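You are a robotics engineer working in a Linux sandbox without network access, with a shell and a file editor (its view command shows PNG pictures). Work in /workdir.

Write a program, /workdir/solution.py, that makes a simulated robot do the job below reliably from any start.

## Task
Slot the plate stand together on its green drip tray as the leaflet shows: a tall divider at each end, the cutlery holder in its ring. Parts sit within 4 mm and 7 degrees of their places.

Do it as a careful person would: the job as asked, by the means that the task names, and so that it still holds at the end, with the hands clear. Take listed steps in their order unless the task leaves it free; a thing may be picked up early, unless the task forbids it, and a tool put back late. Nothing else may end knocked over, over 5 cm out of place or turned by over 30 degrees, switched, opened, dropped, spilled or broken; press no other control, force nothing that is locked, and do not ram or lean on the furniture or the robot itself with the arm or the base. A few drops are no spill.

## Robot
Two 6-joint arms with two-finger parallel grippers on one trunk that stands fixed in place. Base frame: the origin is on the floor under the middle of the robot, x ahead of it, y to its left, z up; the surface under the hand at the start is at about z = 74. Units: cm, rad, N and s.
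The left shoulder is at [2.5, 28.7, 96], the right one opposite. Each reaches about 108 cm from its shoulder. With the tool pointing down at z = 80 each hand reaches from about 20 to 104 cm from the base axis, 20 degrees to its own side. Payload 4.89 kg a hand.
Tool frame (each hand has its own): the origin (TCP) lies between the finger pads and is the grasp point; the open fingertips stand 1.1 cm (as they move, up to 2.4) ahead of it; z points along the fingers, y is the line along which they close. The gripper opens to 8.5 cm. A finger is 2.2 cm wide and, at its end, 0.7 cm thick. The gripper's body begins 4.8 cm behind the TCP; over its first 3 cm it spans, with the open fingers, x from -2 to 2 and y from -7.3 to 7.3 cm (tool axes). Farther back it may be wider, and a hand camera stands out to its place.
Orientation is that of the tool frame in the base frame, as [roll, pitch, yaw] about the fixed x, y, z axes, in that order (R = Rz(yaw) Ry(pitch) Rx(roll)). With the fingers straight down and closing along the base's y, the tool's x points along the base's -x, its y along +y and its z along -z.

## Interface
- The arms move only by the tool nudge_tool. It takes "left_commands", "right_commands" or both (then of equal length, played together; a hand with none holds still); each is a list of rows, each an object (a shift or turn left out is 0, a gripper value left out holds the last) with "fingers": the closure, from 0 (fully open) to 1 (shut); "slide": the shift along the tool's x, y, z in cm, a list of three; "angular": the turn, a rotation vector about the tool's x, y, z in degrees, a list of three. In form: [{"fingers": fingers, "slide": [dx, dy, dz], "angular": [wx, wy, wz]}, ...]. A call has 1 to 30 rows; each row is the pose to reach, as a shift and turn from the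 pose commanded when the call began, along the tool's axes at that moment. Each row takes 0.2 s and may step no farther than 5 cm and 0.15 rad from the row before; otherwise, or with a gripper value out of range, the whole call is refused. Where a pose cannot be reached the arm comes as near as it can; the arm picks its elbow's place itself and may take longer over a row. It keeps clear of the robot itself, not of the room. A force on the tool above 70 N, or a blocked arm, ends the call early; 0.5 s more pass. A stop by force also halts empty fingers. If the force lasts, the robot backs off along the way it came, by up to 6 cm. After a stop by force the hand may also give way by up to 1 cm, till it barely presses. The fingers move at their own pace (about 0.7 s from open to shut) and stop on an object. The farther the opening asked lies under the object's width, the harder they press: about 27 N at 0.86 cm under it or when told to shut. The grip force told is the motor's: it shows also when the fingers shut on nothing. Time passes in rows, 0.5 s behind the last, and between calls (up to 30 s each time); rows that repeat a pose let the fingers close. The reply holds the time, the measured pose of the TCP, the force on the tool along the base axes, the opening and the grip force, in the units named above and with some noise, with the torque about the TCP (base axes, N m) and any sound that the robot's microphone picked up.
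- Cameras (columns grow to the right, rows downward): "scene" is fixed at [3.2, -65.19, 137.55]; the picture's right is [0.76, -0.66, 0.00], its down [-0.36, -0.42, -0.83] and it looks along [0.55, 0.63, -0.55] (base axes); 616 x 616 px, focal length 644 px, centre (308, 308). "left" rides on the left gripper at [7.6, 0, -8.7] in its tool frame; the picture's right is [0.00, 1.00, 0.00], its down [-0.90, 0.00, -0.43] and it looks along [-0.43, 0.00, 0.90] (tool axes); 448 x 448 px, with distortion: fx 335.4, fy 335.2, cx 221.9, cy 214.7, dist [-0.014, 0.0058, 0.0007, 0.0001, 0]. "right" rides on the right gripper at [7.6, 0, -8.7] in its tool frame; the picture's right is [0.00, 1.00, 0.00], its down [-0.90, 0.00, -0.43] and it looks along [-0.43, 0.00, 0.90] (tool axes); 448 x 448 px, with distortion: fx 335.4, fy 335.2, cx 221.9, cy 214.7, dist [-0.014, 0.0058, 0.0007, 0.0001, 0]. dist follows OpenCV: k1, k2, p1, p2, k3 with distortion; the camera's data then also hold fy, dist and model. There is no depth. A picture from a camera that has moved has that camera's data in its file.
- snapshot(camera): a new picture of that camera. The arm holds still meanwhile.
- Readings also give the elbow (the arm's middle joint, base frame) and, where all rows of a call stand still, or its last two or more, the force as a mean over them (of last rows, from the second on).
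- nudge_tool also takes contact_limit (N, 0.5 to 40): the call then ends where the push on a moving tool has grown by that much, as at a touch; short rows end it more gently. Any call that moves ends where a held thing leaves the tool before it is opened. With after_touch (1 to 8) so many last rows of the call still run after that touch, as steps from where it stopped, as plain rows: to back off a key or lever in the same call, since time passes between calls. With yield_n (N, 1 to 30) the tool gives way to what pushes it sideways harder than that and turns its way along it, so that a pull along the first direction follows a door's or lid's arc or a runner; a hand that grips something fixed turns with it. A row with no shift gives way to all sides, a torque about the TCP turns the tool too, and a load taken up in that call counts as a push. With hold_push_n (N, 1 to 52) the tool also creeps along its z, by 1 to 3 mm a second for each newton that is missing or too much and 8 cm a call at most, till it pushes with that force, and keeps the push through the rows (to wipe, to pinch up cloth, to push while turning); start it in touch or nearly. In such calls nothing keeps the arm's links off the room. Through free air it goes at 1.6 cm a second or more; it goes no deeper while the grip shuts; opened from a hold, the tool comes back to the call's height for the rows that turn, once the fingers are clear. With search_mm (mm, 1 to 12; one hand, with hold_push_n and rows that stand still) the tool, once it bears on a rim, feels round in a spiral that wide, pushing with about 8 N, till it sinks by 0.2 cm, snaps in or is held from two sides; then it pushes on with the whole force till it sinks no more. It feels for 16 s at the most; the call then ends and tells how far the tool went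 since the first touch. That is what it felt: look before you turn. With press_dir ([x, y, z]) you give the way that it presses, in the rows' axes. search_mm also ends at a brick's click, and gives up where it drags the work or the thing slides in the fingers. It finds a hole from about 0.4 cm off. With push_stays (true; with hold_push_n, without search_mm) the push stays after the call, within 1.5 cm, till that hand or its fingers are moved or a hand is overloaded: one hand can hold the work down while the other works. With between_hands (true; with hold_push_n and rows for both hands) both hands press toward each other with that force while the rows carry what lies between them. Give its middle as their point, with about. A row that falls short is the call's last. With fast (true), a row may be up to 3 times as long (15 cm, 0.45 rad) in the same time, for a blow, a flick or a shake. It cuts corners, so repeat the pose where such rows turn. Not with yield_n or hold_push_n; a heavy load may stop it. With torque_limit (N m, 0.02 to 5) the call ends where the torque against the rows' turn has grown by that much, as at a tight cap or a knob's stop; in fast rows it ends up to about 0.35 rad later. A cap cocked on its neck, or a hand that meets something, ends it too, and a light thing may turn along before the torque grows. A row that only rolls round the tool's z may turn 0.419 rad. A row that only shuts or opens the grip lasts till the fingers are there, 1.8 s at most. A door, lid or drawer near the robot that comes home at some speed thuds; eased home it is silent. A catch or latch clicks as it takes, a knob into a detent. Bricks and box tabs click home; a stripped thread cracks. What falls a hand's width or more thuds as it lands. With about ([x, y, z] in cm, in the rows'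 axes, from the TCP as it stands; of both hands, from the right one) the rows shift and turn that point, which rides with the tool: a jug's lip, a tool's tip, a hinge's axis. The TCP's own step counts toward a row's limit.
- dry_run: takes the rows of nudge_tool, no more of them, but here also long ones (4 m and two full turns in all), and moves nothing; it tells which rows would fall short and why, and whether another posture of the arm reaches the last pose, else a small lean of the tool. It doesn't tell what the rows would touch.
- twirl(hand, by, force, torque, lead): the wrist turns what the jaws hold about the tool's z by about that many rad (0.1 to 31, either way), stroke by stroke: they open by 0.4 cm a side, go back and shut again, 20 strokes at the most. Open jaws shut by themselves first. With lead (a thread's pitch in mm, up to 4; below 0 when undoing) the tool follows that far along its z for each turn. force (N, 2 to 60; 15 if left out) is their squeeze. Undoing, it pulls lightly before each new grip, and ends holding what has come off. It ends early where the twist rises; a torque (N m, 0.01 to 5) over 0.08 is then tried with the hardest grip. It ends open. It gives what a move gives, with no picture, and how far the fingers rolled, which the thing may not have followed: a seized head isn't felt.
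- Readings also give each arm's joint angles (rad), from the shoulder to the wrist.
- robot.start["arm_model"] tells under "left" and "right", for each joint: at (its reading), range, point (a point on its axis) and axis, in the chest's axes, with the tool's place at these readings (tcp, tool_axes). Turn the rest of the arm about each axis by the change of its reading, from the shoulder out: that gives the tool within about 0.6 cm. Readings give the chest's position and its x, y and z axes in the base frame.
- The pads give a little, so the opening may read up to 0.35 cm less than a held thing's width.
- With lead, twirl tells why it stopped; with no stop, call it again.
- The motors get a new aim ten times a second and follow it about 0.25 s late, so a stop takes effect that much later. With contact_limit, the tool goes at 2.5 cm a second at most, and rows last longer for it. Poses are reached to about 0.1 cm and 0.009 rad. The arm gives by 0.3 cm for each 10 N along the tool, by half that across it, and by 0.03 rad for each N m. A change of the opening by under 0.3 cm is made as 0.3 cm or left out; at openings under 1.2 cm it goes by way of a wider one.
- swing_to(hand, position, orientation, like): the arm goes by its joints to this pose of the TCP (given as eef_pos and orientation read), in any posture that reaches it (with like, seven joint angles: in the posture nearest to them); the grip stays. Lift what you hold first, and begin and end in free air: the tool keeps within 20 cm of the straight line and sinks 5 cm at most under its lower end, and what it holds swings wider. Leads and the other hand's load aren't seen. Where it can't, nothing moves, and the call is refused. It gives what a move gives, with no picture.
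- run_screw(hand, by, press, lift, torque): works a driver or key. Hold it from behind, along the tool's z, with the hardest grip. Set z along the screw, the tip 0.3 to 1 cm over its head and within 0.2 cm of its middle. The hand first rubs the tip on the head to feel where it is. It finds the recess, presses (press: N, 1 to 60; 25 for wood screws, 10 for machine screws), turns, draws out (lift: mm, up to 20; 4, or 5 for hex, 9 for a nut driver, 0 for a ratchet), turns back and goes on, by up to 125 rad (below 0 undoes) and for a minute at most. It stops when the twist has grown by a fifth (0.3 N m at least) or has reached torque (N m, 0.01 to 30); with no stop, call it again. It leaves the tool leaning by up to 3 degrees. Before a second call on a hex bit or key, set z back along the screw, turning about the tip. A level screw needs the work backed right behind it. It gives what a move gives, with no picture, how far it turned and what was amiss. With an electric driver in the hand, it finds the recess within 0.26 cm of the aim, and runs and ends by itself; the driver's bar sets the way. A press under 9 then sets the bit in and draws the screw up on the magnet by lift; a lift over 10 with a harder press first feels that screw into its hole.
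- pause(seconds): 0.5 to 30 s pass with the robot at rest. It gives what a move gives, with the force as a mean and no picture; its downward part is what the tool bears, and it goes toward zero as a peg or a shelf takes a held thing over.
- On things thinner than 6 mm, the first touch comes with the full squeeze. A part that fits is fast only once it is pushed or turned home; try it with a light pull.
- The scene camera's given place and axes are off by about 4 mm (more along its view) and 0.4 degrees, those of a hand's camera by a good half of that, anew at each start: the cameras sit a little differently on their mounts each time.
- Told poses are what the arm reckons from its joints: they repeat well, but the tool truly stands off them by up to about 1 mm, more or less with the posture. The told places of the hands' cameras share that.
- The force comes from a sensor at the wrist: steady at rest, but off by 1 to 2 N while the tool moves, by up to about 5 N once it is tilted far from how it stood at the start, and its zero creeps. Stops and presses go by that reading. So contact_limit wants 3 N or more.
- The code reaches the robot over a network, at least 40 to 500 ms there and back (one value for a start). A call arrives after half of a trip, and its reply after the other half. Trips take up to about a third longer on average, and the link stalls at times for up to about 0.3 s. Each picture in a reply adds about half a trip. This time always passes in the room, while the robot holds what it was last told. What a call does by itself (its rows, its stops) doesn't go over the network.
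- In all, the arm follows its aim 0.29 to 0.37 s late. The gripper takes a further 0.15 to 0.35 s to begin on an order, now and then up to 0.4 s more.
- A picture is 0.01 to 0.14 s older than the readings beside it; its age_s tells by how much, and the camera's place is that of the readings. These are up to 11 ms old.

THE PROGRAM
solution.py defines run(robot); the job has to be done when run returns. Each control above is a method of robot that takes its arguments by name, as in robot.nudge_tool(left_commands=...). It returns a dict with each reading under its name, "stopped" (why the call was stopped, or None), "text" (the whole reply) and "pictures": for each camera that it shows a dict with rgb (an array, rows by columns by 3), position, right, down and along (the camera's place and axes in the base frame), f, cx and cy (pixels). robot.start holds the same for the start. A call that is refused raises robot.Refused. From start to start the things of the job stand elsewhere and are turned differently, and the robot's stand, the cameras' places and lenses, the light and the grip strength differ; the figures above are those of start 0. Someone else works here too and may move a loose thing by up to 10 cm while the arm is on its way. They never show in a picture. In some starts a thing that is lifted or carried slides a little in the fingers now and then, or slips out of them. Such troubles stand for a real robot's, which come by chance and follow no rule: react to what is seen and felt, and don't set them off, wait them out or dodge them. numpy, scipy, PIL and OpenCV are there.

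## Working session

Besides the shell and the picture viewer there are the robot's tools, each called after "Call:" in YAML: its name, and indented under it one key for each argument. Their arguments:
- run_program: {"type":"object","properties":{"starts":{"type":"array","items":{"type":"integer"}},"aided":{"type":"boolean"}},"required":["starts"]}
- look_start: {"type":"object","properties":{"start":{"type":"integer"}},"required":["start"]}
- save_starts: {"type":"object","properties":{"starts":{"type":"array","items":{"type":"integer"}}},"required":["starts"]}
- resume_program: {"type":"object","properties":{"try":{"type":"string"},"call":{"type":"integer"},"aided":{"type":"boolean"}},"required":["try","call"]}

Start 0 reads:
t: 0.0
left_eef_pos: [53.86, 15.46, 99.31]
left_orientation: [3.142, 0.0, -3.141]
left_wrist_force: [0.0, 0.0, 0.0]
left_moment: [0.0, 0.0, 0.0]
left_finger_gap: 8.51
left_gripper_force: 0.1
left_joint angles: [0.258, 0.157, 0.0, 1.792, 1.948, 1.571, 0.258]
left_elbow: [12.3, 39.63, 137.99]
right_eef_pos: [56.18, -26.19, 104.73]
right_orientation: [-3.141, 0.0, 3.141]
right_wrist_force: [0.0, 0.0, 0.0]
right_moment: [0.0, 0.0, 0.0]
right_finger_gap: 8.51
right_gripper_force: 0.2
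right_joint angles: [0.047, 0.066, 0.0, 1.747, 1.815, 1.571, 0.047]
right_elbow: [8.81, -41.19, 138.39]
chest position: [-0.0, 0.01, 96.0]
chest axes: [[1.0, 0.0, 0.0], [0.0, 1.0, 0.0], [0.0, 0.0, 1.0]]
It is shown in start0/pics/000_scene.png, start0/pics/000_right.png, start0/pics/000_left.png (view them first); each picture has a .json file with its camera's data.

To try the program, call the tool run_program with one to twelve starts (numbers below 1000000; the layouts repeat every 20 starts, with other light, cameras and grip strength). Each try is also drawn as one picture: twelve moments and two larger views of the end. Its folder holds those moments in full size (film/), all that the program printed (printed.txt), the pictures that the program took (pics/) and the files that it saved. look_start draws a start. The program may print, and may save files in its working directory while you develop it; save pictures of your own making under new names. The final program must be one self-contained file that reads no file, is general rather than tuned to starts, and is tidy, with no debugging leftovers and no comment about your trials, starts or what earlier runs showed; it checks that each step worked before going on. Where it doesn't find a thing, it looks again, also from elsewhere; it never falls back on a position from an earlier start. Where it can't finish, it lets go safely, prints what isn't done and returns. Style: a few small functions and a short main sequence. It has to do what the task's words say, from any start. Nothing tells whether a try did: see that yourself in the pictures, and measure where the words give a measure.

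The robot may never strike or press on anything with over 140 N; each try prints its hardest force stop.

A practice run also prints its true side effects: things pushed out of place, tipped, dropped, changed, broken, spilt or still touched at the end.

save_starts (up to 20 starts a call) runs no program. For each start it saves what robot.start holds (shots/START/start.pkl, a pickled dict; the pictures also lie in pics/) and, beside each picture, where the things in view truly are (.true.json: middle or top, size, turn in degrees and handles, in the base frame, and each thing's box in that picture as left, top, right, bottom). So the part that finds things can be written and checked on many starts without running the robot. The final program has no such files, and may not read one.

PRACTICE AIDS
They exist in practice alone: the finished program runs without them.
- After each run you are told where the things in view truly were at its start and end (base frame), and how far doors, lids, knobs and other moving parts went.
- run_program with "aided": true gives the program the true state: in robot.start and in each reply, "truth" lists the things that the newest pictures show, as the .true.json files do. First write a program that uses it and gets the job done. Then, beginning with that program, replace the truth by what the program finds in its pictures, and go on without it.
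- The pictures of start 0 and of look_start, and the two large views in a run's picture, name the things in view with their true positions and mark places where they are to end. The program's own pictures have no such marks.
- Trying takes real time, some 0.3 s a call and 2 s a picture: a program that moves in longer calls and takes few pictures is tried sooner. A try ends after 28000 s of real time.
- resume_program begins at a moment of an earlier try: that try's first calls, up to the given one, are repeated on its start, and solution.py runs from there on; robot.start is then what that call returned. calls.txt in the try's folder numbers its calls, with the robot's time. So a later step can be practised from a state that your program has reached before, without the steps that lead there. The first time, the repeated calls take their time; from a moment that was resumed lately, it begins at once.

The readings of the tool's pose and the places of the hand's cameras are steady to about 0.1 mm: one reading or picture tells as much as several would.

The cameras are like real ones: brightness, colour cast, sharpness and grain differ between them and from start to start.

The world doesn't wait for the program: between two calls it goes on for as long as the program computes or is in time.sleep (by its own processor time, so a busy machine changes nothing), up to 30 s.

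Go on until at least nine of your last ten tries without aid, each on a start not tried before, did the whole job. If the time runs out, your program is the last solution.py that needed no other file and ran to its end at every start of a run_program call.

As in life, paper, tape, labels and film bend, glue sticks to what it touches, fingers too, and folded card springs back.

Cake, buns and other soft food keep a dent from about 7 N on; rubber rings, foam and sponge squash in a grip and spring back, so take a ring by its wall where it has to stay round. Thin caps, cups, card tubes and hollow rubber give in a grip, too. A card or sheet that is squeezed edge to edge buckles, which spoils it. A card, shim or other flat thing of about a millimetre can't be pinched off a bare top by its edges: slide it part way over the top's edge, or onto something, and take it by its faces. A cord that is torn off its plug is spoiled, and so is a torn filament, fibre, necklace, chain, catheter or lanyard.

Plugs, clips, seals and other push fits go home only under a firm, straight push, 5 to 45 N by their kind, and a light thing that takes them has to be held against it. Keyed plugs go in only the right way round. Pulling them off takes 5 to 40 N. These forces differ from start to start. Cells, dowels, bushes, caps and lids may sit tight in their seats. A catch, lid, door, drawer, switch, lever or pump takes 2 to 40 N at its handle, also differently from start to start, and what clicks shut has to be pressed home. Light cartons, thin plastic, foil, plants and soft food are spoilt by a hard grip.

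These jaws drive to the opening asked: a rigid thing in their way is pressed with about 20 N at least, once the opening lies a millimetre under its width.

```bash
cd /workdir; ls -laR . | head -50; cat start0/pics/*.json; nproc; free -g; python3 -c "import cv2, scipy, numpy; print(cv2.__version__, scipy.__version__, numpy.__version__)"; python3 --version; pip list 2>/dev/null
```

```text
.:
total 16
drwxr-xr-x  4 agent agent 4096 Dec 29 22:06 .
drwxr-xr-x 22 root  root  4096 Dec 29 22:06 ..
drwxr-xr-x  2 agent agent 4096 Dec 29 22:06 pics
drwxr-xr-x  3 agent agent 4096 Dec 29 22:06 start0

./pics:
total 8
drwxr-xr-x 2 agent agent 4096 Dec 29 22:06 .
drwxr-xr-x 4 agent agent 4096 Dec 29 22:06 ..

./start0:
total 12
drwxr-xr-x 3 agent agent 4096 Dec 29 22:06 .
drwxr-xr-x 4 agent agent 4096 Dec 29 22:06 ..
drwxr-xr-x 2 agent agent 4096 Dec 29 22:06 pics

./start0/pics:
total 992
drwxr-xr-x 2 agent agent   4096 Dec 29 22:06 .
drwxr-xr-x 3 agent agent   4096 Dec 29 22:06 ..
-rw-r--r-- 1 agent agent    272 Jan  1  1970 000_left.json
-rw-r--r-- 1 agent agent 251083 Jan  1  1970 000_left.png
-rw-r--r-- 1 agent agent    268 Jan  1  1970 000_right.json
-rw-r--r-- 1 agent agent 222156 Jan  1  1970 000_right.png
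-rw-r--r-- 1 agent agent    195 Jan  1  1970 000_scene.json
-rw-r--r-- 1 agent agent 513565 Jan  1  1970 000_scene.png
{"position": [46.27, 15.35, 108.01], "right": [0.0001, 1.0, -0.0002], "down": [0.9024, -0.0001, 0.4309], "along": [0.4309, -0.0001, -0.9024], "f": 335.4, "cx": 221.9, "cy": 214.7, "fy": 335.2, "dist": [-0.014, 0.0058, 0.0007, 0.0001, 0], "model": "radial", "age_s": 0.022}{"position": [48.49, -26.1, 113.32], "right": [-0.0004, 1.0, -0.0002], "down": [0.9023, 0.0005, 0.4311], "along": [0.4311, 0.0, -0.9023], "f": 335.4, "cx": 221.9, "cy": 214.7, "fy": 335.2, "dist": [-0.014, 0.0058, 0.0007, 0.0001, 0], "model": "radial", "age_s": 0.026}{"position": [3.2, -65.19, 137.55], "right": [0.7554, -0.6553, 0.0], "down": [-0.3631, -0.4185, -0.8325], "along": [0.5455, 0.6288, -0.5541], "f": 644.0, "cx": 308.0, "cy": 308.0, "age_s": 0.098}2
               total        used        free      shared  buff/cache   available
Mem:               3           0           3           0           0           3
Swap:              0           0           0
4.12.0 1.16.1 2.3.5
Python 3.13.15
```

View /workdir/start0/pics/000_scene.png

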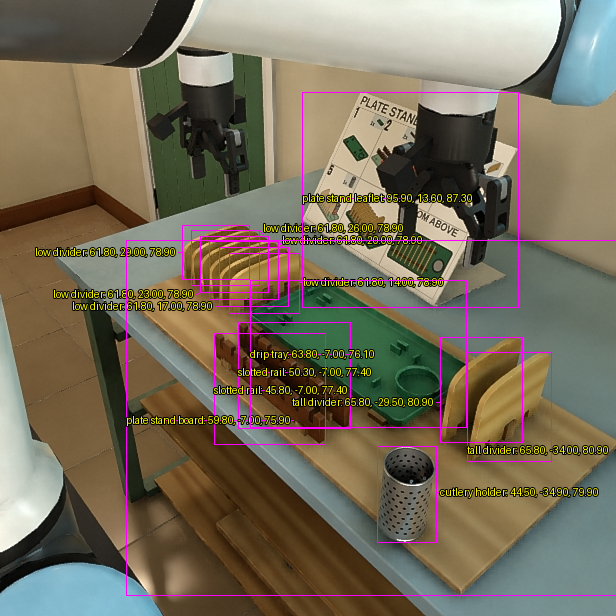

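View /workdir/start0/pics/000_right.png

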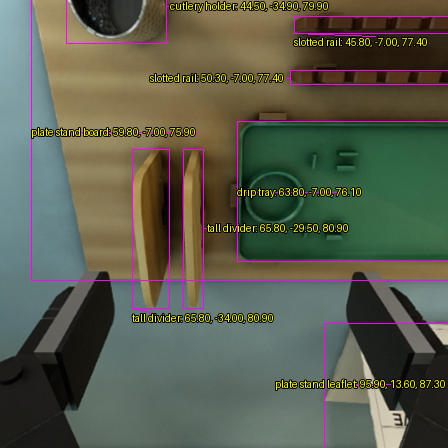

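View /workdir/start0/pics/000_left.png

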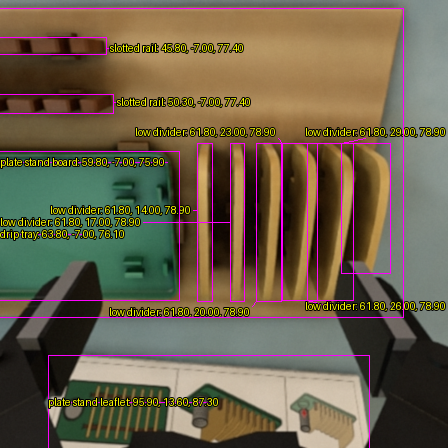

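Call:
save_starts:
  starts: [0,1,2,3,4,5,6,7,8,9,10,11,12,13,14,15,16,17,18,19]

```text
shots/0: start.pkl, pics/000_scene.true.json, pics/000_right.true.json, pics/000_left.true.json
shots/1: start.pkl, pics/000_scene.true.json, pics/000_right.true.json, pics/000_left.true.json
shots/2: start.pkl, pics/000_scene.true.json, pics/000_right.true.json, pics/000_left.true.json
shots/3: start.pkl, pics/000_scene.true.json, pics/000_right.true.json, pics/000_left.true.json
shots/4: start.pkl, pics/000_scene.true.json, pics/000_right.true.json, pics/000_left.true.json
shots/5: start.pkl, pics/000_scene.true.json, pics/000_right.true.json, pics/000_left.true.json
shots/6: start.pkl, pics/000_scene.true.json, pics/000_right.true.json, pics/000_left.true.json
shots/7: start.pkl, pics/000_scene.true.json, pics/000_right.true.json, pics/000_left.true.json
shots/8: start.pkl, pics/000_scene.true.json, pics/000_right.true.json, pics/000_left.true.json
shots/9: start.pkl, pics/000_scene.true.json, pics/000_right.true.json, pics/000_left.true.json
shots/10: start.pkl, pics/000_scene.true.json, pics/000_right.true.json, pics/000_left.true.json
shots/11: start.pkl, pics/000_scene.true.json, pics/000_right.true.json, pics/000_left.true.json
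shots/12: start.pkl, pics/000_scene.true.json, pics/000_right.true.json, pics/000_left.true.json
shots/13: start.pkl, pics/000_scene.true.json, pics/000_right.true.json, pics/000_left.true.json
shots/14: start.pkl, pics/000_scene.true.json, pics/000_right.true.json, pics/000_left.true.json
shots/15: start.pkl, pics/000_scene.true.json, pics/000_right.true.json, pics/000_left.true.json
shots/16: start.pkl, pics/000_scene.true.json, pics/000_right.true.json, pics/000_left.true.json
shots/17: start.pkl, pics/000_scene.true.json, pics/000_right.true.json, pics/000_left.true.json
shots/18: start.pkl, pics/000_scene.true.json, pics/000_right.true.json, pics/000_left.true.json
shots/19: start.pkl, pics/000_scene.true.json, pics/000_right.true.json, pics/000_left.true.json
```

Call:
look_start:
  start: 1

```text
t: 0.0
left_eef_pos: [58.74, 32.98, 102.65]
left_orientation: [-3.141, 0.002, -3.142]
left_wrist_force: [0.0, 0.0, 0.0]
left_moment: [0.0, 0.0, 0.0]
left_finger_gap: 8.53
left_gripper_force: 0.1
left_joint angles: [-0.084, 0.101, 0.0, 1.766, 1.869, 1.571, -0.084]
left_elbow: [10.3, 41.7, 138.3]
right_eef_pos: [55.01, -10.82, 101.54]
right_orientation: [3.141, 0.0, -3.141]
right_wrist_force: [0.0, 0.0, 0.0]
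right_moment: [0.0, 0.0, 0.0]
right_finger_gap: 8.53
right_gripper_force: 0.1
right_joint angles: [0.333, 0.216, 0.0, 1.658, 1.874, 1.571, 0.333]
right_elbow: [14.38, -38.4, 137.5]
chest position: [-0.01, -0.0, 96.02]
chest axes: [[1.0, 0.0, 0.0], [0.0, 1.0, 0.0], [0.0, 0.0, 1.0]]
pictures: runs/002_start1/pics/000_scene.png, runs/002_start1/pics/000_right.png, runs/002_start1/pics/000_left.png
```

```bash
cd /workdir; ls -R shots/0; cat shots/0/pics/000_scene.true.json; echo; python3 -c "
import pickle
d=pickle.load(open('shots/0/start.pkl','rb'))
for k,v in d.items():
    if k=='pictures':
        for c,p in v.items(): print(c,{a:(b if a!='rgb' else b.shape) for a,b in p.items()})
    else: print(k,repr(v))
"
```

```text
shots/0:
pics
start.pkl

shots/0/pics:
000_left.json
000_left.png
000_left.true.json
000_right.json
000_right.png
000_right.true.json
000_scene.json
000_scene.png
000_scene.true.json
{"time_s": 0.0, "things": [{"name": "slotted rail", "centre": [50.3, -7.0, 77.4], "size": [24.6, 1.0, 4.4], "yaw": -90.0, "tilt": 0, "foot_top_z": [75.2, 79.6], "box": [238, 322, 350, 428]}, {"name": "slotted rail", "centre": [45.8, -7.0, 77.4], "size": [24.6, 1.0, 4.4], "yaw": -90.0, "tilt": 0, "foot_top_z": [75.2, 79.6], "box": [214, 333, 325, 444]}, {"name": "low divider", "centre": [61.8, 29.0, 78.9], "size": [0.8, 15.0, 7.5], "yaw": -90.0, "tilt": 0, "foot_top_z": [75.2, 82.7], "box": [182, 225, 249, 279]}, {"name": "low divider", "centre": [61.8, 26.0, 78.9], "size": [0.8, 15.0, 7.5], "yaw": -90.0, "tilt": 0, "foot_top_z": [75.2, 82.7], "box": [191, 230, 259, 285]}, {"name": "low divider", "centre": [61.8, 23.0, 78.9], "size": [0.8, 15.0, 7.5], "yaw": -90.0, "tilt": 0, "foot_top_z": [75.2, 82.7], "box": [200, 236, 268, 292]}, {"name": "low divider", "centre": [61.8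, 20.0, 78.9], "size": [0.8, 15.0, 7.5], "yaw": -90.0, "tilt": 0, "foot_top_z": [75.2, 82.7], "box": [209, 241, 278, 299]}, {"name": "low divider", "centre": [61.8, 17.0, 78.9], "size": [0.8, 15.0, 7.5], "yaw": -90.0, "tilt": 0, "foot_top_z": [75.2, 82.7], "box": [219, 247, 288, 306]}, {"name": "low divider", "centre": [61.8, 14.0, 78.9], "size": [0.8, 15.0, 7.5], "yaw": -90.0, "tilt": 0, "foot_top_z": [75.2, 82.7], "box": [229, 253, 299, 313]}, {"name": "tall divider", "centre": [65.8, -29.5, 80.9], "size": [0.8, 15.0, 11.5], "yaw": -90.0, "tilt": 0, "foot_top_z": [75.2, 86.7], "box": [440, 337, 522, 442]}, {"name": "tall divider", "centre": [65.8, -34.0, 80.9], "size": [0.8, 15.0, 11.5], "yaw": -90.0, "tilt": 0, "foot_top_z": [75.2, 86.7], "box": [467, 352, 551, 461]}, {"name": "cutlery holder", "centre": [44.5, -34.9, 79.9], "size": [5.8, 5.8, 9.5], "yaw": -4.0, "tilt": 0, "foot_top_z": [75.2, 84.7], "box": [377, 446, 436, 542]}, {"name": "plate stand board", "centre": [59.8, -7.0, 75.9], "size": [76.0, 34.0, 3.8], "yaw": -90.0, "tilt": 0, "foot_top_z": [74.0, 77.8], "box": [126, 240, 616, 595]}, {"name": "drip tray", "centre": [63.8, -7.0, 76.1], "size": [35.0, 17.5, 1.8], "yaw": -90.0, "tilt": 0, "foot_top_z": [75.2, 77.0], "box": [250, 280, 466, 427]}, {"name": "plate stand leaflet", "centre": [95.9, 13.6, 87.3], "size": [42.0, 19.3, 26.5], "yaw": -96.0, "tilt": 0, "foot_top_z": [74.0, 100.5], "box": [302, 92, 518, 307]}]}
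stopped None
text 't: 0.0\nleft_eef_pos: [53.86, 15.46, 99.31]\nleft_orientation: [3.142, 0.0, -3.141]\nleft_wrist_force: [0.0, 0.0, 0.0]\nleft_moment: [0.0, 0.0, 0.0]\nleft_finger_gap: 8.51\nleft_gripper_force: 0.1\nleft_joint angles: [0.258, 0.157, 0.0, 1.792, 1.948, 1.571, 0.258]\nleft_elbow: [12.3, 39.63, 137.99]\nright_eef_pos: [56.18, -26.19, 104.73]\nright_orientation: [-3.141, 0.0, 3.141]\nright_wrist_force: [0.0, 0.0, 0.0]\nright_moment: [0.0, 0.0, 0.0]\nright_finger_gap: 8.51\nright_gripper_force: 0.2\nright_joint angles: [0.047, 0.066, 0.0, 1.747, 1.815, 1.571, 0.047]\nright_elbow: [8.81, -41.19, 138.39]\nchest position: [-0.0, 0.01, 96.0]\nchest axes: [[1.0, 0.0, 0.0], [0.0, 1.0, 0.0], [0.0, 0.0, 1.0]]'
t 0.0
left_eef_pos [53.86, 15.46, 99.31]
left_orientation [3.142, 0.0, -3.141]
left_wrist_force [0.0, 0.0, 0.0]
left_moment [0.0, 0.0, 0.0]
left_finger_gap 8.51
left_gripper_force 0.1
left_joint angles [0.258, 0.157, 0.0, 1.792, 1.948, 1.571, 0.258]
left_elbow [12.3, 39.63, 137.99]
right_eef_pos [56.18, -26.19, 104.73]
right_orientation [-3.141, 0.0, 3.141]
right_wrist_force [0.0, 0.0, 0.0]
right_moment [0.0, 0.0, 0.0]
right_finger_gap 8.51
right_gripper_force 0.2
right_joint angles [0.047, 0.066, 0.0, 1.747, 1.815, 1.571, 0.047]
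right_elbow [8.81, -41.19, 138.39]
chest position [-0.0, 0.01, 96.0]
chest axes [[1.0, 0.0, 0.0], [0.0, 1.0, 0.0], [0.0, 0.0, 1.0]]
scene {'position': array([  3.2 , -65.19, 137.55]), 'right': array([ 0.7554, -0.6553,  0.    ]), 'down': array([-0.3631, -0.4185, -0.8325]), 'along': array([ 0.5455,  0.6288, -0.5541]), 'f': 644.0, 'cx': 308.0, 'cy': 308.0, 'age_s': 0.098, 'rgb': (616, 616, 3)}
right {'position': array([ 48.49, -26.1 , 113.32]), 'right': array([-4.e-04,  1.e+00, -2.e-04]), 'down': array([9.023e-01, 5.000e-04, 4.311e-01]), 'along': array([ 0.4311,  0.    , -0.9023]), 'f': 335.4, 'cx': 221.9, 'cy': 214.7, 'fy': 335.2, 'dist': array([-0.014 ,  0.0058,  0.0007,  0.0001,  0.    ]), 'model': 'radial', 'age_s': 0.026, 'rgb': (448, 448, 3)}
left {'position': array([ 46.27,  15.35, 108.01]), 'right': array([ 1.e-04,  1.e+00, -2.e-04]), 'down': array([ 9.024e-01, -1.000e-04,  4.309e-01]), 'along': array([ 4.309e-01, -1.000e-04, -9.024e-01]), 'f': 335.4, 'cx': 221.9, 'cy': 214.7, 'fy': 335.2, 'dist': array([-0.014 ,  0.0058,  0.0007,  0.0001,  0.    ]), 'model': 'radial', 'age_s': 0.022, 'rgb': (448, 448, 3)}
arm_model {'left': {'at': [0.25918, 0.15725, 0.0, 1.79158, 1.94849, 1.5708, 0.25883], 'range': [[-2.96706, 2.96706], [-1.65806, 1.95477], [0.0, 0.0], [0.03491, 2.86234], [-1.15192, 4.76475], [-2.96706, 2.96706], [-3.05433, 3.05433]], 'point': [[6.0, 42.0, 0.0], [2.46, 28.66, 0.0], [2.46, 28.66, 0.0], [12.25, 39.62, 41.98], [47.47, 30.28, 27.51], [44.21, 18.01, 27.51], [53.88, 15.45, 17.5]], 'axis': [[0.0, 0.0, -1.0], [0.2562, 0.9666, 0.0], [0.0, 0.0, 0.0], [0.2562, 0.9666, 0.0], [-0.2562, -0.9666, 0.0], [0.9666, -0.2562, -0.0004], [0.0004, -0.0001, 1.0]], 'slides': [False, False, False, False, False, False, False], 'tcp': [53.87, 15.45, 3.3], 'tool_axes': [[-1.0,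 0.0003, 0.0004], [0.0003, 1.0, 0.0001], [-0.0004, 0.0001, -1.0]]}, 'right': {'at': [0.04747, 0.06685, 0.0, 1.74777, 1.81427, 1.57062, 0.04747], 'range': [[-2.96706, 2.96706], [-1.65806, 1.95477], [0.0, 0.0], [0.03491, 2.86234], [-1.15192, 4.76475], [-2.96706, 2.96706], [-3.05433, 3.05433]], 'point': [[6.0, -42.0, 0.0], [5.35, -28.22, 0.0], [5.35, -28.22, 0.0], [8.8, -41.17, 42.41], [46.8, -39.36, 32.94], [46.2, -26.68, 32.94], [56.18, -26.2, 22.94]], 'axis': [[0.0, 0.0, 1.0], [-0.0475, 0.9989, 0.0], [0.0, 0.0, 0.0], [-0.0475, 0.9989, 0.0], [0.0475, -0.9989, 0.0], [-0.9989, -0.0475, 0.0003], [-0.0003, 0.0002, -1.0]], 'slides': [False, False, False, False, False, False, False], 'tcp': [56.18, -26.2, 8.73], 'tool_axes': [[-1.0, 0.0, 0.0003], [0.0, 1.0, 0.0002], [-0.0003, 0.0002, -1.0]]}}
```

View /workdir/runs/002_start1/pics/000_scene.png

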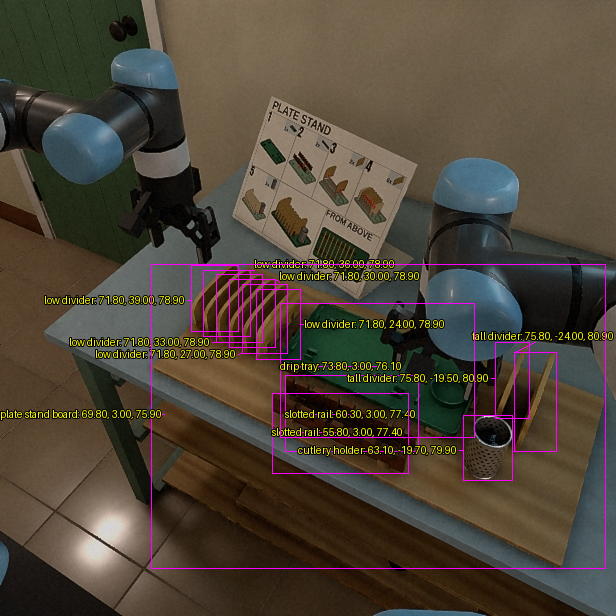

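```bash
cd /workdir; python3 -c "
import json,pickle,numpy as np
for s in range(20):
    T={}
    al=[]
    for c in ['scene','left','right']:
        for t in json.load(open(f'shots/{s}/pics/000_{c}.true.json'))['things']:
            k=(t['name'],tuple(t['centre']))
            T[k]=t
    d=pickle.load(open(f'shots/{s}/start.pkl','rb'))
    print('--- start',s, 'L',d['left_eef_pos'],'R',d['right_eef_pos'],'cam',d['pictures']['scene']['position'],d['pictures']['scene']['f'], d['pictures']['left']['f'], d['chest position'])
    b=[t for t in T.values() if t['name']=='plate stand board'][0]
    print('board',b['centre'],b['yaw'],b['size'],b['foot_top_z'])
    a=np.radians(b['yaw']); R=np.array([[np.cos(a),-np.sin(a)],[np.sin(a),np.cos(a)]])
    out=[]
    for t in sorted(T.values(),key=lambda t:t['name']):
        if t is b: continue
        l=R.T@(np.array(t['centre'][:2])-b['centre'][:2])
        out.append(f\"{t['name'][:9]} ({l[0]:.1f},{l[1]:.1f}) y{(t['yaw']-b['yaw'])%360:.0f} {t['size'] if s==0 else ''}\")
    print('; '.join(out))
"
python3 -c "
from PIL import Image
W=Image.new('RGB',(616*4,616*3))
for k in range(2):
  W=Image.new('RGB',(500*4,500*3))
  for i in range(12):
    s=k*12+i
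    if s<20: W.paste(Image.open(f'/workdir/shots/{s}/pics/000_scene.png').resize((500,500)),(500*(i%4),500*(i//4)))
  W.save(f'/workdir/m{k}.png')
"
```

```text
--- start 0 L [53.86, 15.46, 99.31] R [56.18, -26.19, 104.73] cam [  3.2  -65.19 137.55] 644.0 335.4 [-0.0, 0.01, 96.0]
board [59.8, -7.0, 75.9] -90.0 [76.0, 34.0, 3.8] [74.0, 77.8]
cutlery h (27.9,-15.3) y86 [5.8, 5.8, 9.5]; drip tray (0.0,4.0) y0 [35.0, 17.5, 1.8]; low divid (-36.0,2.0) y0 [0.8, 15.0, 7.5]; low divid (-33.0,2.0) y0 [0.8, 15.0, 7.5]; low divid (-30.0,2.0) y0 [0.8, 15.0, 7.5]; low divid (-27.0,2.0) y0 [0.8, 15.0, 7.5]; low divid (-24.0,2.0) y0 [0.8, 15.0, 7.5]; low divid (-21.0,2.0) y0 [0.8, 15.0, 7.5]; plate sta (-20.6,36.1) y354 [42.0, 19.3, 26.5]; slotted r (-0.0,-9.5) y0 [24.6, 1.0, 4.4]; slotted r (-0.0,-14.0) y0 [24.6, 1.0, 4.4]; tall divi (22.5,6.0) y0 [0.8, 15.0, 11.5]; tall divi (27.0,6.0) y0 [0.8, 15.0, 11.5]
--- start 1 L [58.74, 32.98, 102.65] R [55.01, -10.82, 101.54] cam [  6.57 -20.42 160.14] 587.9 335.4 [-0.01, -0.0, 96.02]
board [69.8, 3.0, 75.9] -90.0 [76.0, 34.0, 3.8] [74.0, 77.8]
cutlery h (22.7,-6.7) y174 ; drip tray (0.0,4.0) y0 ; low divid (-36.0,2.0) y0 ; low divid (-33.0,2.0) y0 ; low divid (-30.0,2.0) y0 ; low divid (-27.0,2.0) y0 ; low divid (-24.0,2.0) y0 ; low divid (-21.0,2.0) y0 ; slotted r (-0.0,-9.5) y0 ; slotted r (-0.0,-14.0) y0 ; tall divi (22.5,6.0) y0 ; tall divi (27.0,6.0) y0 
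--- start 2 L [54.19, 14.26, 104.52] R [55.66, -38.23, 104.7] cam [ 51.41   8.69 181.1 ] 663.8 335.4 [0.01, 0.0, 96.01]
board [74.8, -17.0, 75.9] -90.0 [76.0, 34.0, 3.8] [74.0, 77.8]
cutlery h (23.5,-12.2) y49 ; drip tray (0.0,4.0) y0 ; low divid (-36.0,2.0) y0 ; low divid (-33.0,2.0) y0 ; low divid (-30.0,2.0) y0 ; low divid (-27.0,2.0) y0 ; low divid (-24.0,2.0) y0 ; low divid (-21.0,2.0) y0 ; slotted r (-0.0,-9.5) y0 ; slotted r (-0.0,-14.0) y0 ; tall divi (22.5,6.0) y0 ; tall divi (27.0,6.0) y0 
--- start 3 L [71.1, 30.63, 101.15] R [51.22, -22.77, 108.99] cam [ 25.62   3.17 181.44] 595.0 335.4 [-0.01, -0.0, 96.0]
board [64.8, -7.0, 75.9] -90.0 [76.0, 34.0, 3.8] [74.0, 77.8]
cutlery h (29.7,-14.6) y239 ; drip tray (0.0,4.0) y0 ; low divid (-36.0,2.0) y0 ; low divid (-33.0,2.0) y0 ; low divid (-30.0,2.0) y0 ; low divid (-27.0,2.0) y0 ; low divid (-24.0,2.0) y0 ; low divid (-21.0,2.0) y0 ; plate sta (-23.1,36.0) y346 ; slotted r (-0.0,-9.5) y0 ; slotted r (-0.0,-14.0) y0 ; tall divi (22.5,6.0) y0 ; tall divi (27.0,6.0) y0 
--- start 4 L [55.77, 21.72, 109.65] R [67.52, -35.79, 100.75] cam [ 28.42 -11.94 184.34] 575.8 335.4 [-0.0, -0.01, 95.99]
board [59.8, -12.0, 75.9] -90.0 [76.0, 34.0, 3.8] [74.0, 77.8]
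cutlery h (34.7,-6.1) y324 ; drip tray (0.0,4.0) y0 ; low divid (-36.0,2.0) y0 ; low divid (-33.0,2.0) y0 ; low divid (-30.0,2.0) y0 ; low divid (-27.0,2.0) y0 ; low divid (-24.0,2.0) y0 ; low divid (-21.0,2.0) y0 ; slotted r (-0.0,-9.5) y0 ; slotted r (-0.0,-14.0) y0 ; tall divi (22.5,6.0) y0 ; tall divi (27.0,6.0) y0 
--- start 5 L [66.54, 31.32, 107.42] R [61.86, -31.4, 109.08] cam [ 37.65   0.21 177.67] 545.6 335.4 [0.0, 0.01, 95.99]
board [64.8, -7.0, 75.9] -90.0 [76.0, 34.0, 3.8] [74.0, 77.8]
cutlery h (31.0,-12.9) y280 ; drip tray (0.0,4.0) y0 ; low divid (-36.0,2.0) y0 ; low divid (-33.0,2.0) y0 ; low divid (-30.0,2.0) y0 ; low divid (-27.0,2.0) y0 ; low divid (-24.0,2.0) y0 ; low divid (-21.0,2.0) y0 ; slotted r (-0.0,-9.5) y0 ; slotted r (-0.0,-14.0) y0 ; tall divi (22.5,6.0) y0 ; tall divi (27.0,6.0) y0 
--- start 6 L [71.61, 35.82, 99.3] R [64.38, -21.48, 107.22] cam [ 29.5    2.3  178.16] 611.9 335.4 [-0.01, -0.02, 96.0]
board [54.8, 3.0, 75.9] -90.0 [76.0, 34.0, 3.8] [74.0, 77.8]
cutlery h (30.7,-12.7) y128 ; drip tray (0.0,4.0) y0 ; low divid (-36.0,2.0) y0 ; low divid (-33.0,2.0) y0 ; low divid (-30.0,2.0) y0 ; low divid (-27.0,2.0) y0 ; low divid (-24.0,2.0) y0 ; low divid (-21.0,2.0) y0 ; plate sta (-18.6,34.6) y12 ; slotted r (-0.0,-9.5) y0 ; slotted r (-0.0,-14.0) y0 ; tall divi (22.5,6.0) y0 ; tall divi (27.0,6.0) y0 
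--- start 7 L [55.59, 7.0, 102.09] R [54.95, -40.47, 106.64] cam [ -7.04  79.55 215.19] 846.2 335.4 [0.0, -0.01, 96.01]
board [64.8, -17.0, 75.9] -90.0 [76.0, 34.0, 3.8] [74.0, 77.8]
cutlery h (27.9,-11.9) y76 ; drip tray (0.0,4.0) y0 ; low divid (-36.0,2.0) y0 ; low divid (-33.0,2.0) y0 ; low divid (-30.0,2.0) y0 ; low divid (-27.0,2.0) y0 ; low divid (-24.0,2.0) y0 ; low divid (-21.0,2.0) y0 ; slotted r (-0.0,-9.5) y0 ; slotted r (-0.0,-14.0) y0 ; tall divi (22.5,6.0) y0 ; tall divi (27.0,6.0) y0 
--- start 8 L [55.46, 7.94, 106.39] R [69.66, -39.61, 101.88] cam [ 38.79 -21.78 187.68] 624.1 335.4 [0.0, -0.0, 96.0]
board [64.8, -17.0, 75.9] -90.0 [76.0, 34.0, 3.8] [74.0, 77.8]
cutlery h (31.2,-16.2) y108 ; drip tray (0.0,4.0) y0 ; low divid (-36.0,2.0) y0 ; low divid (-33.0,2.0) y0 ; low divid (-30.0,2.0) y0 ; low divid (-27.0,2.0) y0 ; low divid (-24.0,2.0) y0 ; low divid (-21.0,2.0) y0 ; slotted r (-0.0,-9.5) y0 ; slotted r (-0.0,-14.0) y0 ; tall divi (22.5,6.0) y0 ; tall divi (27.0,6.0) y0 
--- start 9 L [54.4, 13.65, 101.71] R [50.55, -31.4, 99.58] cam [ 35.79 -11.43 184.01] 615.1 335.4 [-0.0, 0.01, 96.02]
board [59.8, -12.0, 75.9] -90.0 [76.0, 34.0, 3.8] [74.0, 77.8]
cutlery h (22.9,-12.4) y69 ; drip tray (0.0,4.0) y0 ; low divid (-36.0,2.0) y0 ; low divid (-33.0,2.0) y0 ; low divid (-30.0,2.0) y0 ; low divid (-27.0,2.0) y0 ; low divid (-24.0,2.0) y0 ; low divid (-21.0,2.0) y0 ; plate sta (-24.8,34.9) y1 ; slotted r (-0.0,-9.5) y0 ; slotted r (-0.0,-14.0) y0 ; tall divi (22.5,6.0) y0 ; tall divi (27.0,6.0) y0 
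--- start 10 L [59.92, 12.35, 104.85] R [48.55, -39.48, 108.26] cam [  7.7   88.46 217.49] 846.2 335.4 [0.0, -0.0, 95.99]
board [59.8, -17.0, 75.9] -90.0 [76.0, 34.0, 3.8] [74.0, 77.8]
cutlery h (30.4,-15.5) y34 ; drip tray (0.0,4.0) y0 ; low divid (-36.0,2.0) y0 ; low divid (-33.0,2.0) y0 ; low divid (-30.0,2.0) y0 ; low divid (-27.0,2.0) y0 ; low divid (-24.0,2.0) y0 ; low divid (-21.0,2.0) y0 ; plate sta (-19.3,35.2) y348 ; slotted r (-0.0,-9.5) y0 ; slotted r (-0.0,-14.0) y0 ; tall divi (22.5,6.0) y0 ; tall divi (27.0,6.0) y0 
--- start 11 L [53.23, 17.59, 107.69] R [55.8, -25.34, 108.84] cam [ 54.21 -23.45 185.45] 668.6 335.4 [-0.0, 0.01, 96.01]
board [74.8, -12.0, 75.9] -90.0 [76.0, 34.0, 3.8] [74.0, 77.8]
cutlery h (32.2,-10.9) y289 ; drip tray (0.0,4.0) y0 ; low divid (-36.0,2.0) y0 ; low divid (-33.0,2.0) y0 ; low divid (-30.0,2.0) y0 ; low divid (-27.0,2.0) y0 ; low divid (-24.0,2.0) y0 ; low divid (-21.0,2.0) y0 ; slotted r (-0.0,-9.5) y0 ; slotted r (-0.0,-14.0) y0 ; tall divi (22.5,6.0) y0 ; tall divi (27.0,6.0) y0 
--- start 12 L [53.38, 17.11, 106.81] R [51.04, -23.14, 108.44] cam [ 21.38   2.59 173.42] 658.1 335.4 [-0.0, -0.01, 96.01]
board [59.8, -12.0, 75.9] -90.0 [76.0, 34.0, 3.8] [74.0, 77.8]
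cutlery h (27.3,-6.5) y177 ; drip tray (0.0,4.0) y0 ; low divid (-36.0,2.0) y0 ; low divid (-33.0,2.0) y0 ; low divid (-30.0,2.0) y0 ; low divid (-27.0,2.0) y0 ; low divid (-24.0,2.0) y0 ; low divid (-21.0,2.0) y0 ; slotted r (-0.0,-9.5) y0 ; slotted r (-0.0,-14.0) y0 ; tall divi (22.5,6.0) y0 ; tall divi (27.0,6.0) y0 
--- start 13 L [62.14, 31.16, 106.01] R [67.35, -16.56, 100.14] cam [4.6190e+01 8.0000e-02 1.8421e+02] 668.0 335.4 [0.0, 0.01, 96.0]
board [69.8, 3.0, 75.9] -90.0 [76.0, 34.0, 3.8] [74.0, 77.8]
cutlery h (27.3,-12.3) y181 ; drip tray (0.0,4.0) y0 ; low divid (-36.0,2.0) y0 ; low divid (-33.0,2.0) y0 ; low divid (-30.0,2.0) y0 ; low divid (-27.0,2.0) y0 ; low divid (-24.0,2.0) y0 ; low divid (-21.0,2.0) y0 ; plate sta (-28.5,30.7) y4 ; slotted r (-0.0,-9.5) y0 ; slotted r (-0.0,-14.0) y0 ; tall divi (22.5,6.0) y0 ; tall divi (27.0,6.0) y0 
--- start 14 L [58.46, 29.77, 99.68] R [55.87, -31.25, 99.46] cam [ 23.87   1.13 179.49] 587.9 335.4 [0.01, -0.01, 95.98]
board [59.8, -7.0, 75.9] -90.0 [76.0, 34.0, 3.8] [74.0, 77.8]
cutlery h (24.6,-11.8) y71 ; drip tray (0.0,4.0) y0 ; low divid (-36.0,2.0) y0 ; low divid (-33.0,2.0) y0 ; low divid (-30.0,2.0) y0 ; low divid (-27.0,2.0) y0 ; low divid (-24.0,2.0) y0 ; low divid (-21.0,2.0) y0 ; plate sta (-20.6,37.6) y346 ; slotted r (-0.0,-9.5) y0 ; slotted r (-0.0,-14.0) y0 ; tall divi (22.5,6.0) y0 ; tall divi (27.0,6.0) y0 
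--- start 15 L [54.82, 23.54, 100.86] R [53.74, -15.97, 107.19] cam [ 32.19 -19.46 182.05] 650.5 335.4 [0.01, 0.0, 96.0]
board [64.8, -2.0, 75.9] -90.0 [76.0, 34.0, 3.8] [74.0, 77.8]
cutlery h (29.1,-13.3) y38 ; drip tray (0.0,4.0) y0 ; low divid (-36.0,2.0) y0 ; low divid (-33.0,2.0) y0 ; low divid (-30.0,2.0) y0 ; low divid (-27.0,2.0) y0 ; low divid (-24.0,2.0) y0 ; low divid (-21.0,2.0) y0 ; slotted r (-0.0,-9.5) y0 ; slotted r (-0.0,-14.0) y0 ; tall divi (22.5,6.0) y0 ; tall divi (27.0,6.0) y0 
--- start 16 L [52.07, 20.77, 102.96] R [63.61, -32.71, 100.43] cam [ 37.07  -4.54 183.21] 614.2 335.4 [0.01, -0.0, 96.0]
board [69.8, -12.0, 75.9] -90.0 [76.0, 34.0, 3.8] [74.0, 77.8]
cutlery h (27.5,-15.4) y85 ; drip tray (0.0,4.0) y0 ; low divid (-36.0,2.0) y0 ; low divid (-33.0,2.0) y0 ; low divid (-30.0,2.0) y0 ; low divid (-27.0,2.0) y0 ; low divid (-24.0,2.0) y0 ; low divid (-21.0,2.0) y0 ; slotted r (-0.0,-9.5) y0 ; slotted r (-0.0,-14.0) y0 ; tall divi (22.5,6.0) y0 ; tall divi (27.0,6.0) y0 
--- start 17 L [55.3, 9.25, 106.4] R [52.73, -39.56, 100.65] cam [ 35.49 -22.63 181.42] 599.7 335.4 [-0.01, 0.01, 96.0]
board [64.8, -17.0, 75.9] -90.0 [76.0, 34.0, 3.8] [74.0, 77.8]
cutlery h (22.9,-7.1) y323 ; drip tray (0.0,4.0) y0 ; low divid (-36.0,2.0) y0 ; low divid (-33.0,2.0) y0 ; low divid (-30.0,2.0) y0 ; low divid (-27.0,2.0) y0 ; low divid (-24.0,2.0) y0 ; low divid (-21.0,2.0) y0 ; slotted r (-0.0,-9.5) y0 ; slotted r (-0.0,-14.0) y0 ; tall divi (22.5,6.0) y0 ; tall divi (27.0,6.0) y0 
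--- start 18 L [40.02, 58.73, 99.44] R [60.65, -26.86, 103.17] cam [ 26.31  13.83 188.51] 467.8 335.4 [0.02, 0.01, 96.02]
board [74.8, -12.0, 75.9] -90.0 [76.0, 34.0, 3.8] [74.0, 77.8]
cutlery h (28.2,-9.4) y168 ; drip tray (0.0,4.0) y0 ; low divid (-36.0,2.0) y0 ; low divid (-33.0,2.0) y0 ; low divid (-30.0,2.0) y0 ; low divid (-27.0,2.0) y0 ; low divid (-24.0,2.0) y0 ; low divid (-21.0,2.0) y0 ; slotted r (-0.0,-9.5) y0 ; slotted r (-0.0,-14.0) y0 ; tall divi (22.5,6.0) y0 ; tall divi (27.0,6.0) y0 
--- start 19 L [57.85, 26.95, 100.63] R [62.49, -23.17, 107.19] cam [ 49.26  33.34 182.68] 582.2 335.4 [-0.0, 0.01, 96.01]
board [69.8, -2.0, 75.9] -90.0 [76.0, 34.0, 3.8] [74.0, 77.8]
cutlery h (22.3,-15.7) y187 ; drip tray (0.0,4.0) y0 ; low divid (-36.0,2.0) y0 ; low divid (-33.0,2.0) y0 ; low divid (-30.0,2.0) y0 ; low divid (-27.0,2.0) y0 ; low divid (-24.0,2.0) y0 ; low divid (-21.0,2.0) y0 ; slotted r (-0.0,-9.5) y0 ; slotted r (-0.0,-14.0) y0 ; tall divi (22.5,6.0) y0 ; tall divi (27.0,6.0) y0 
```

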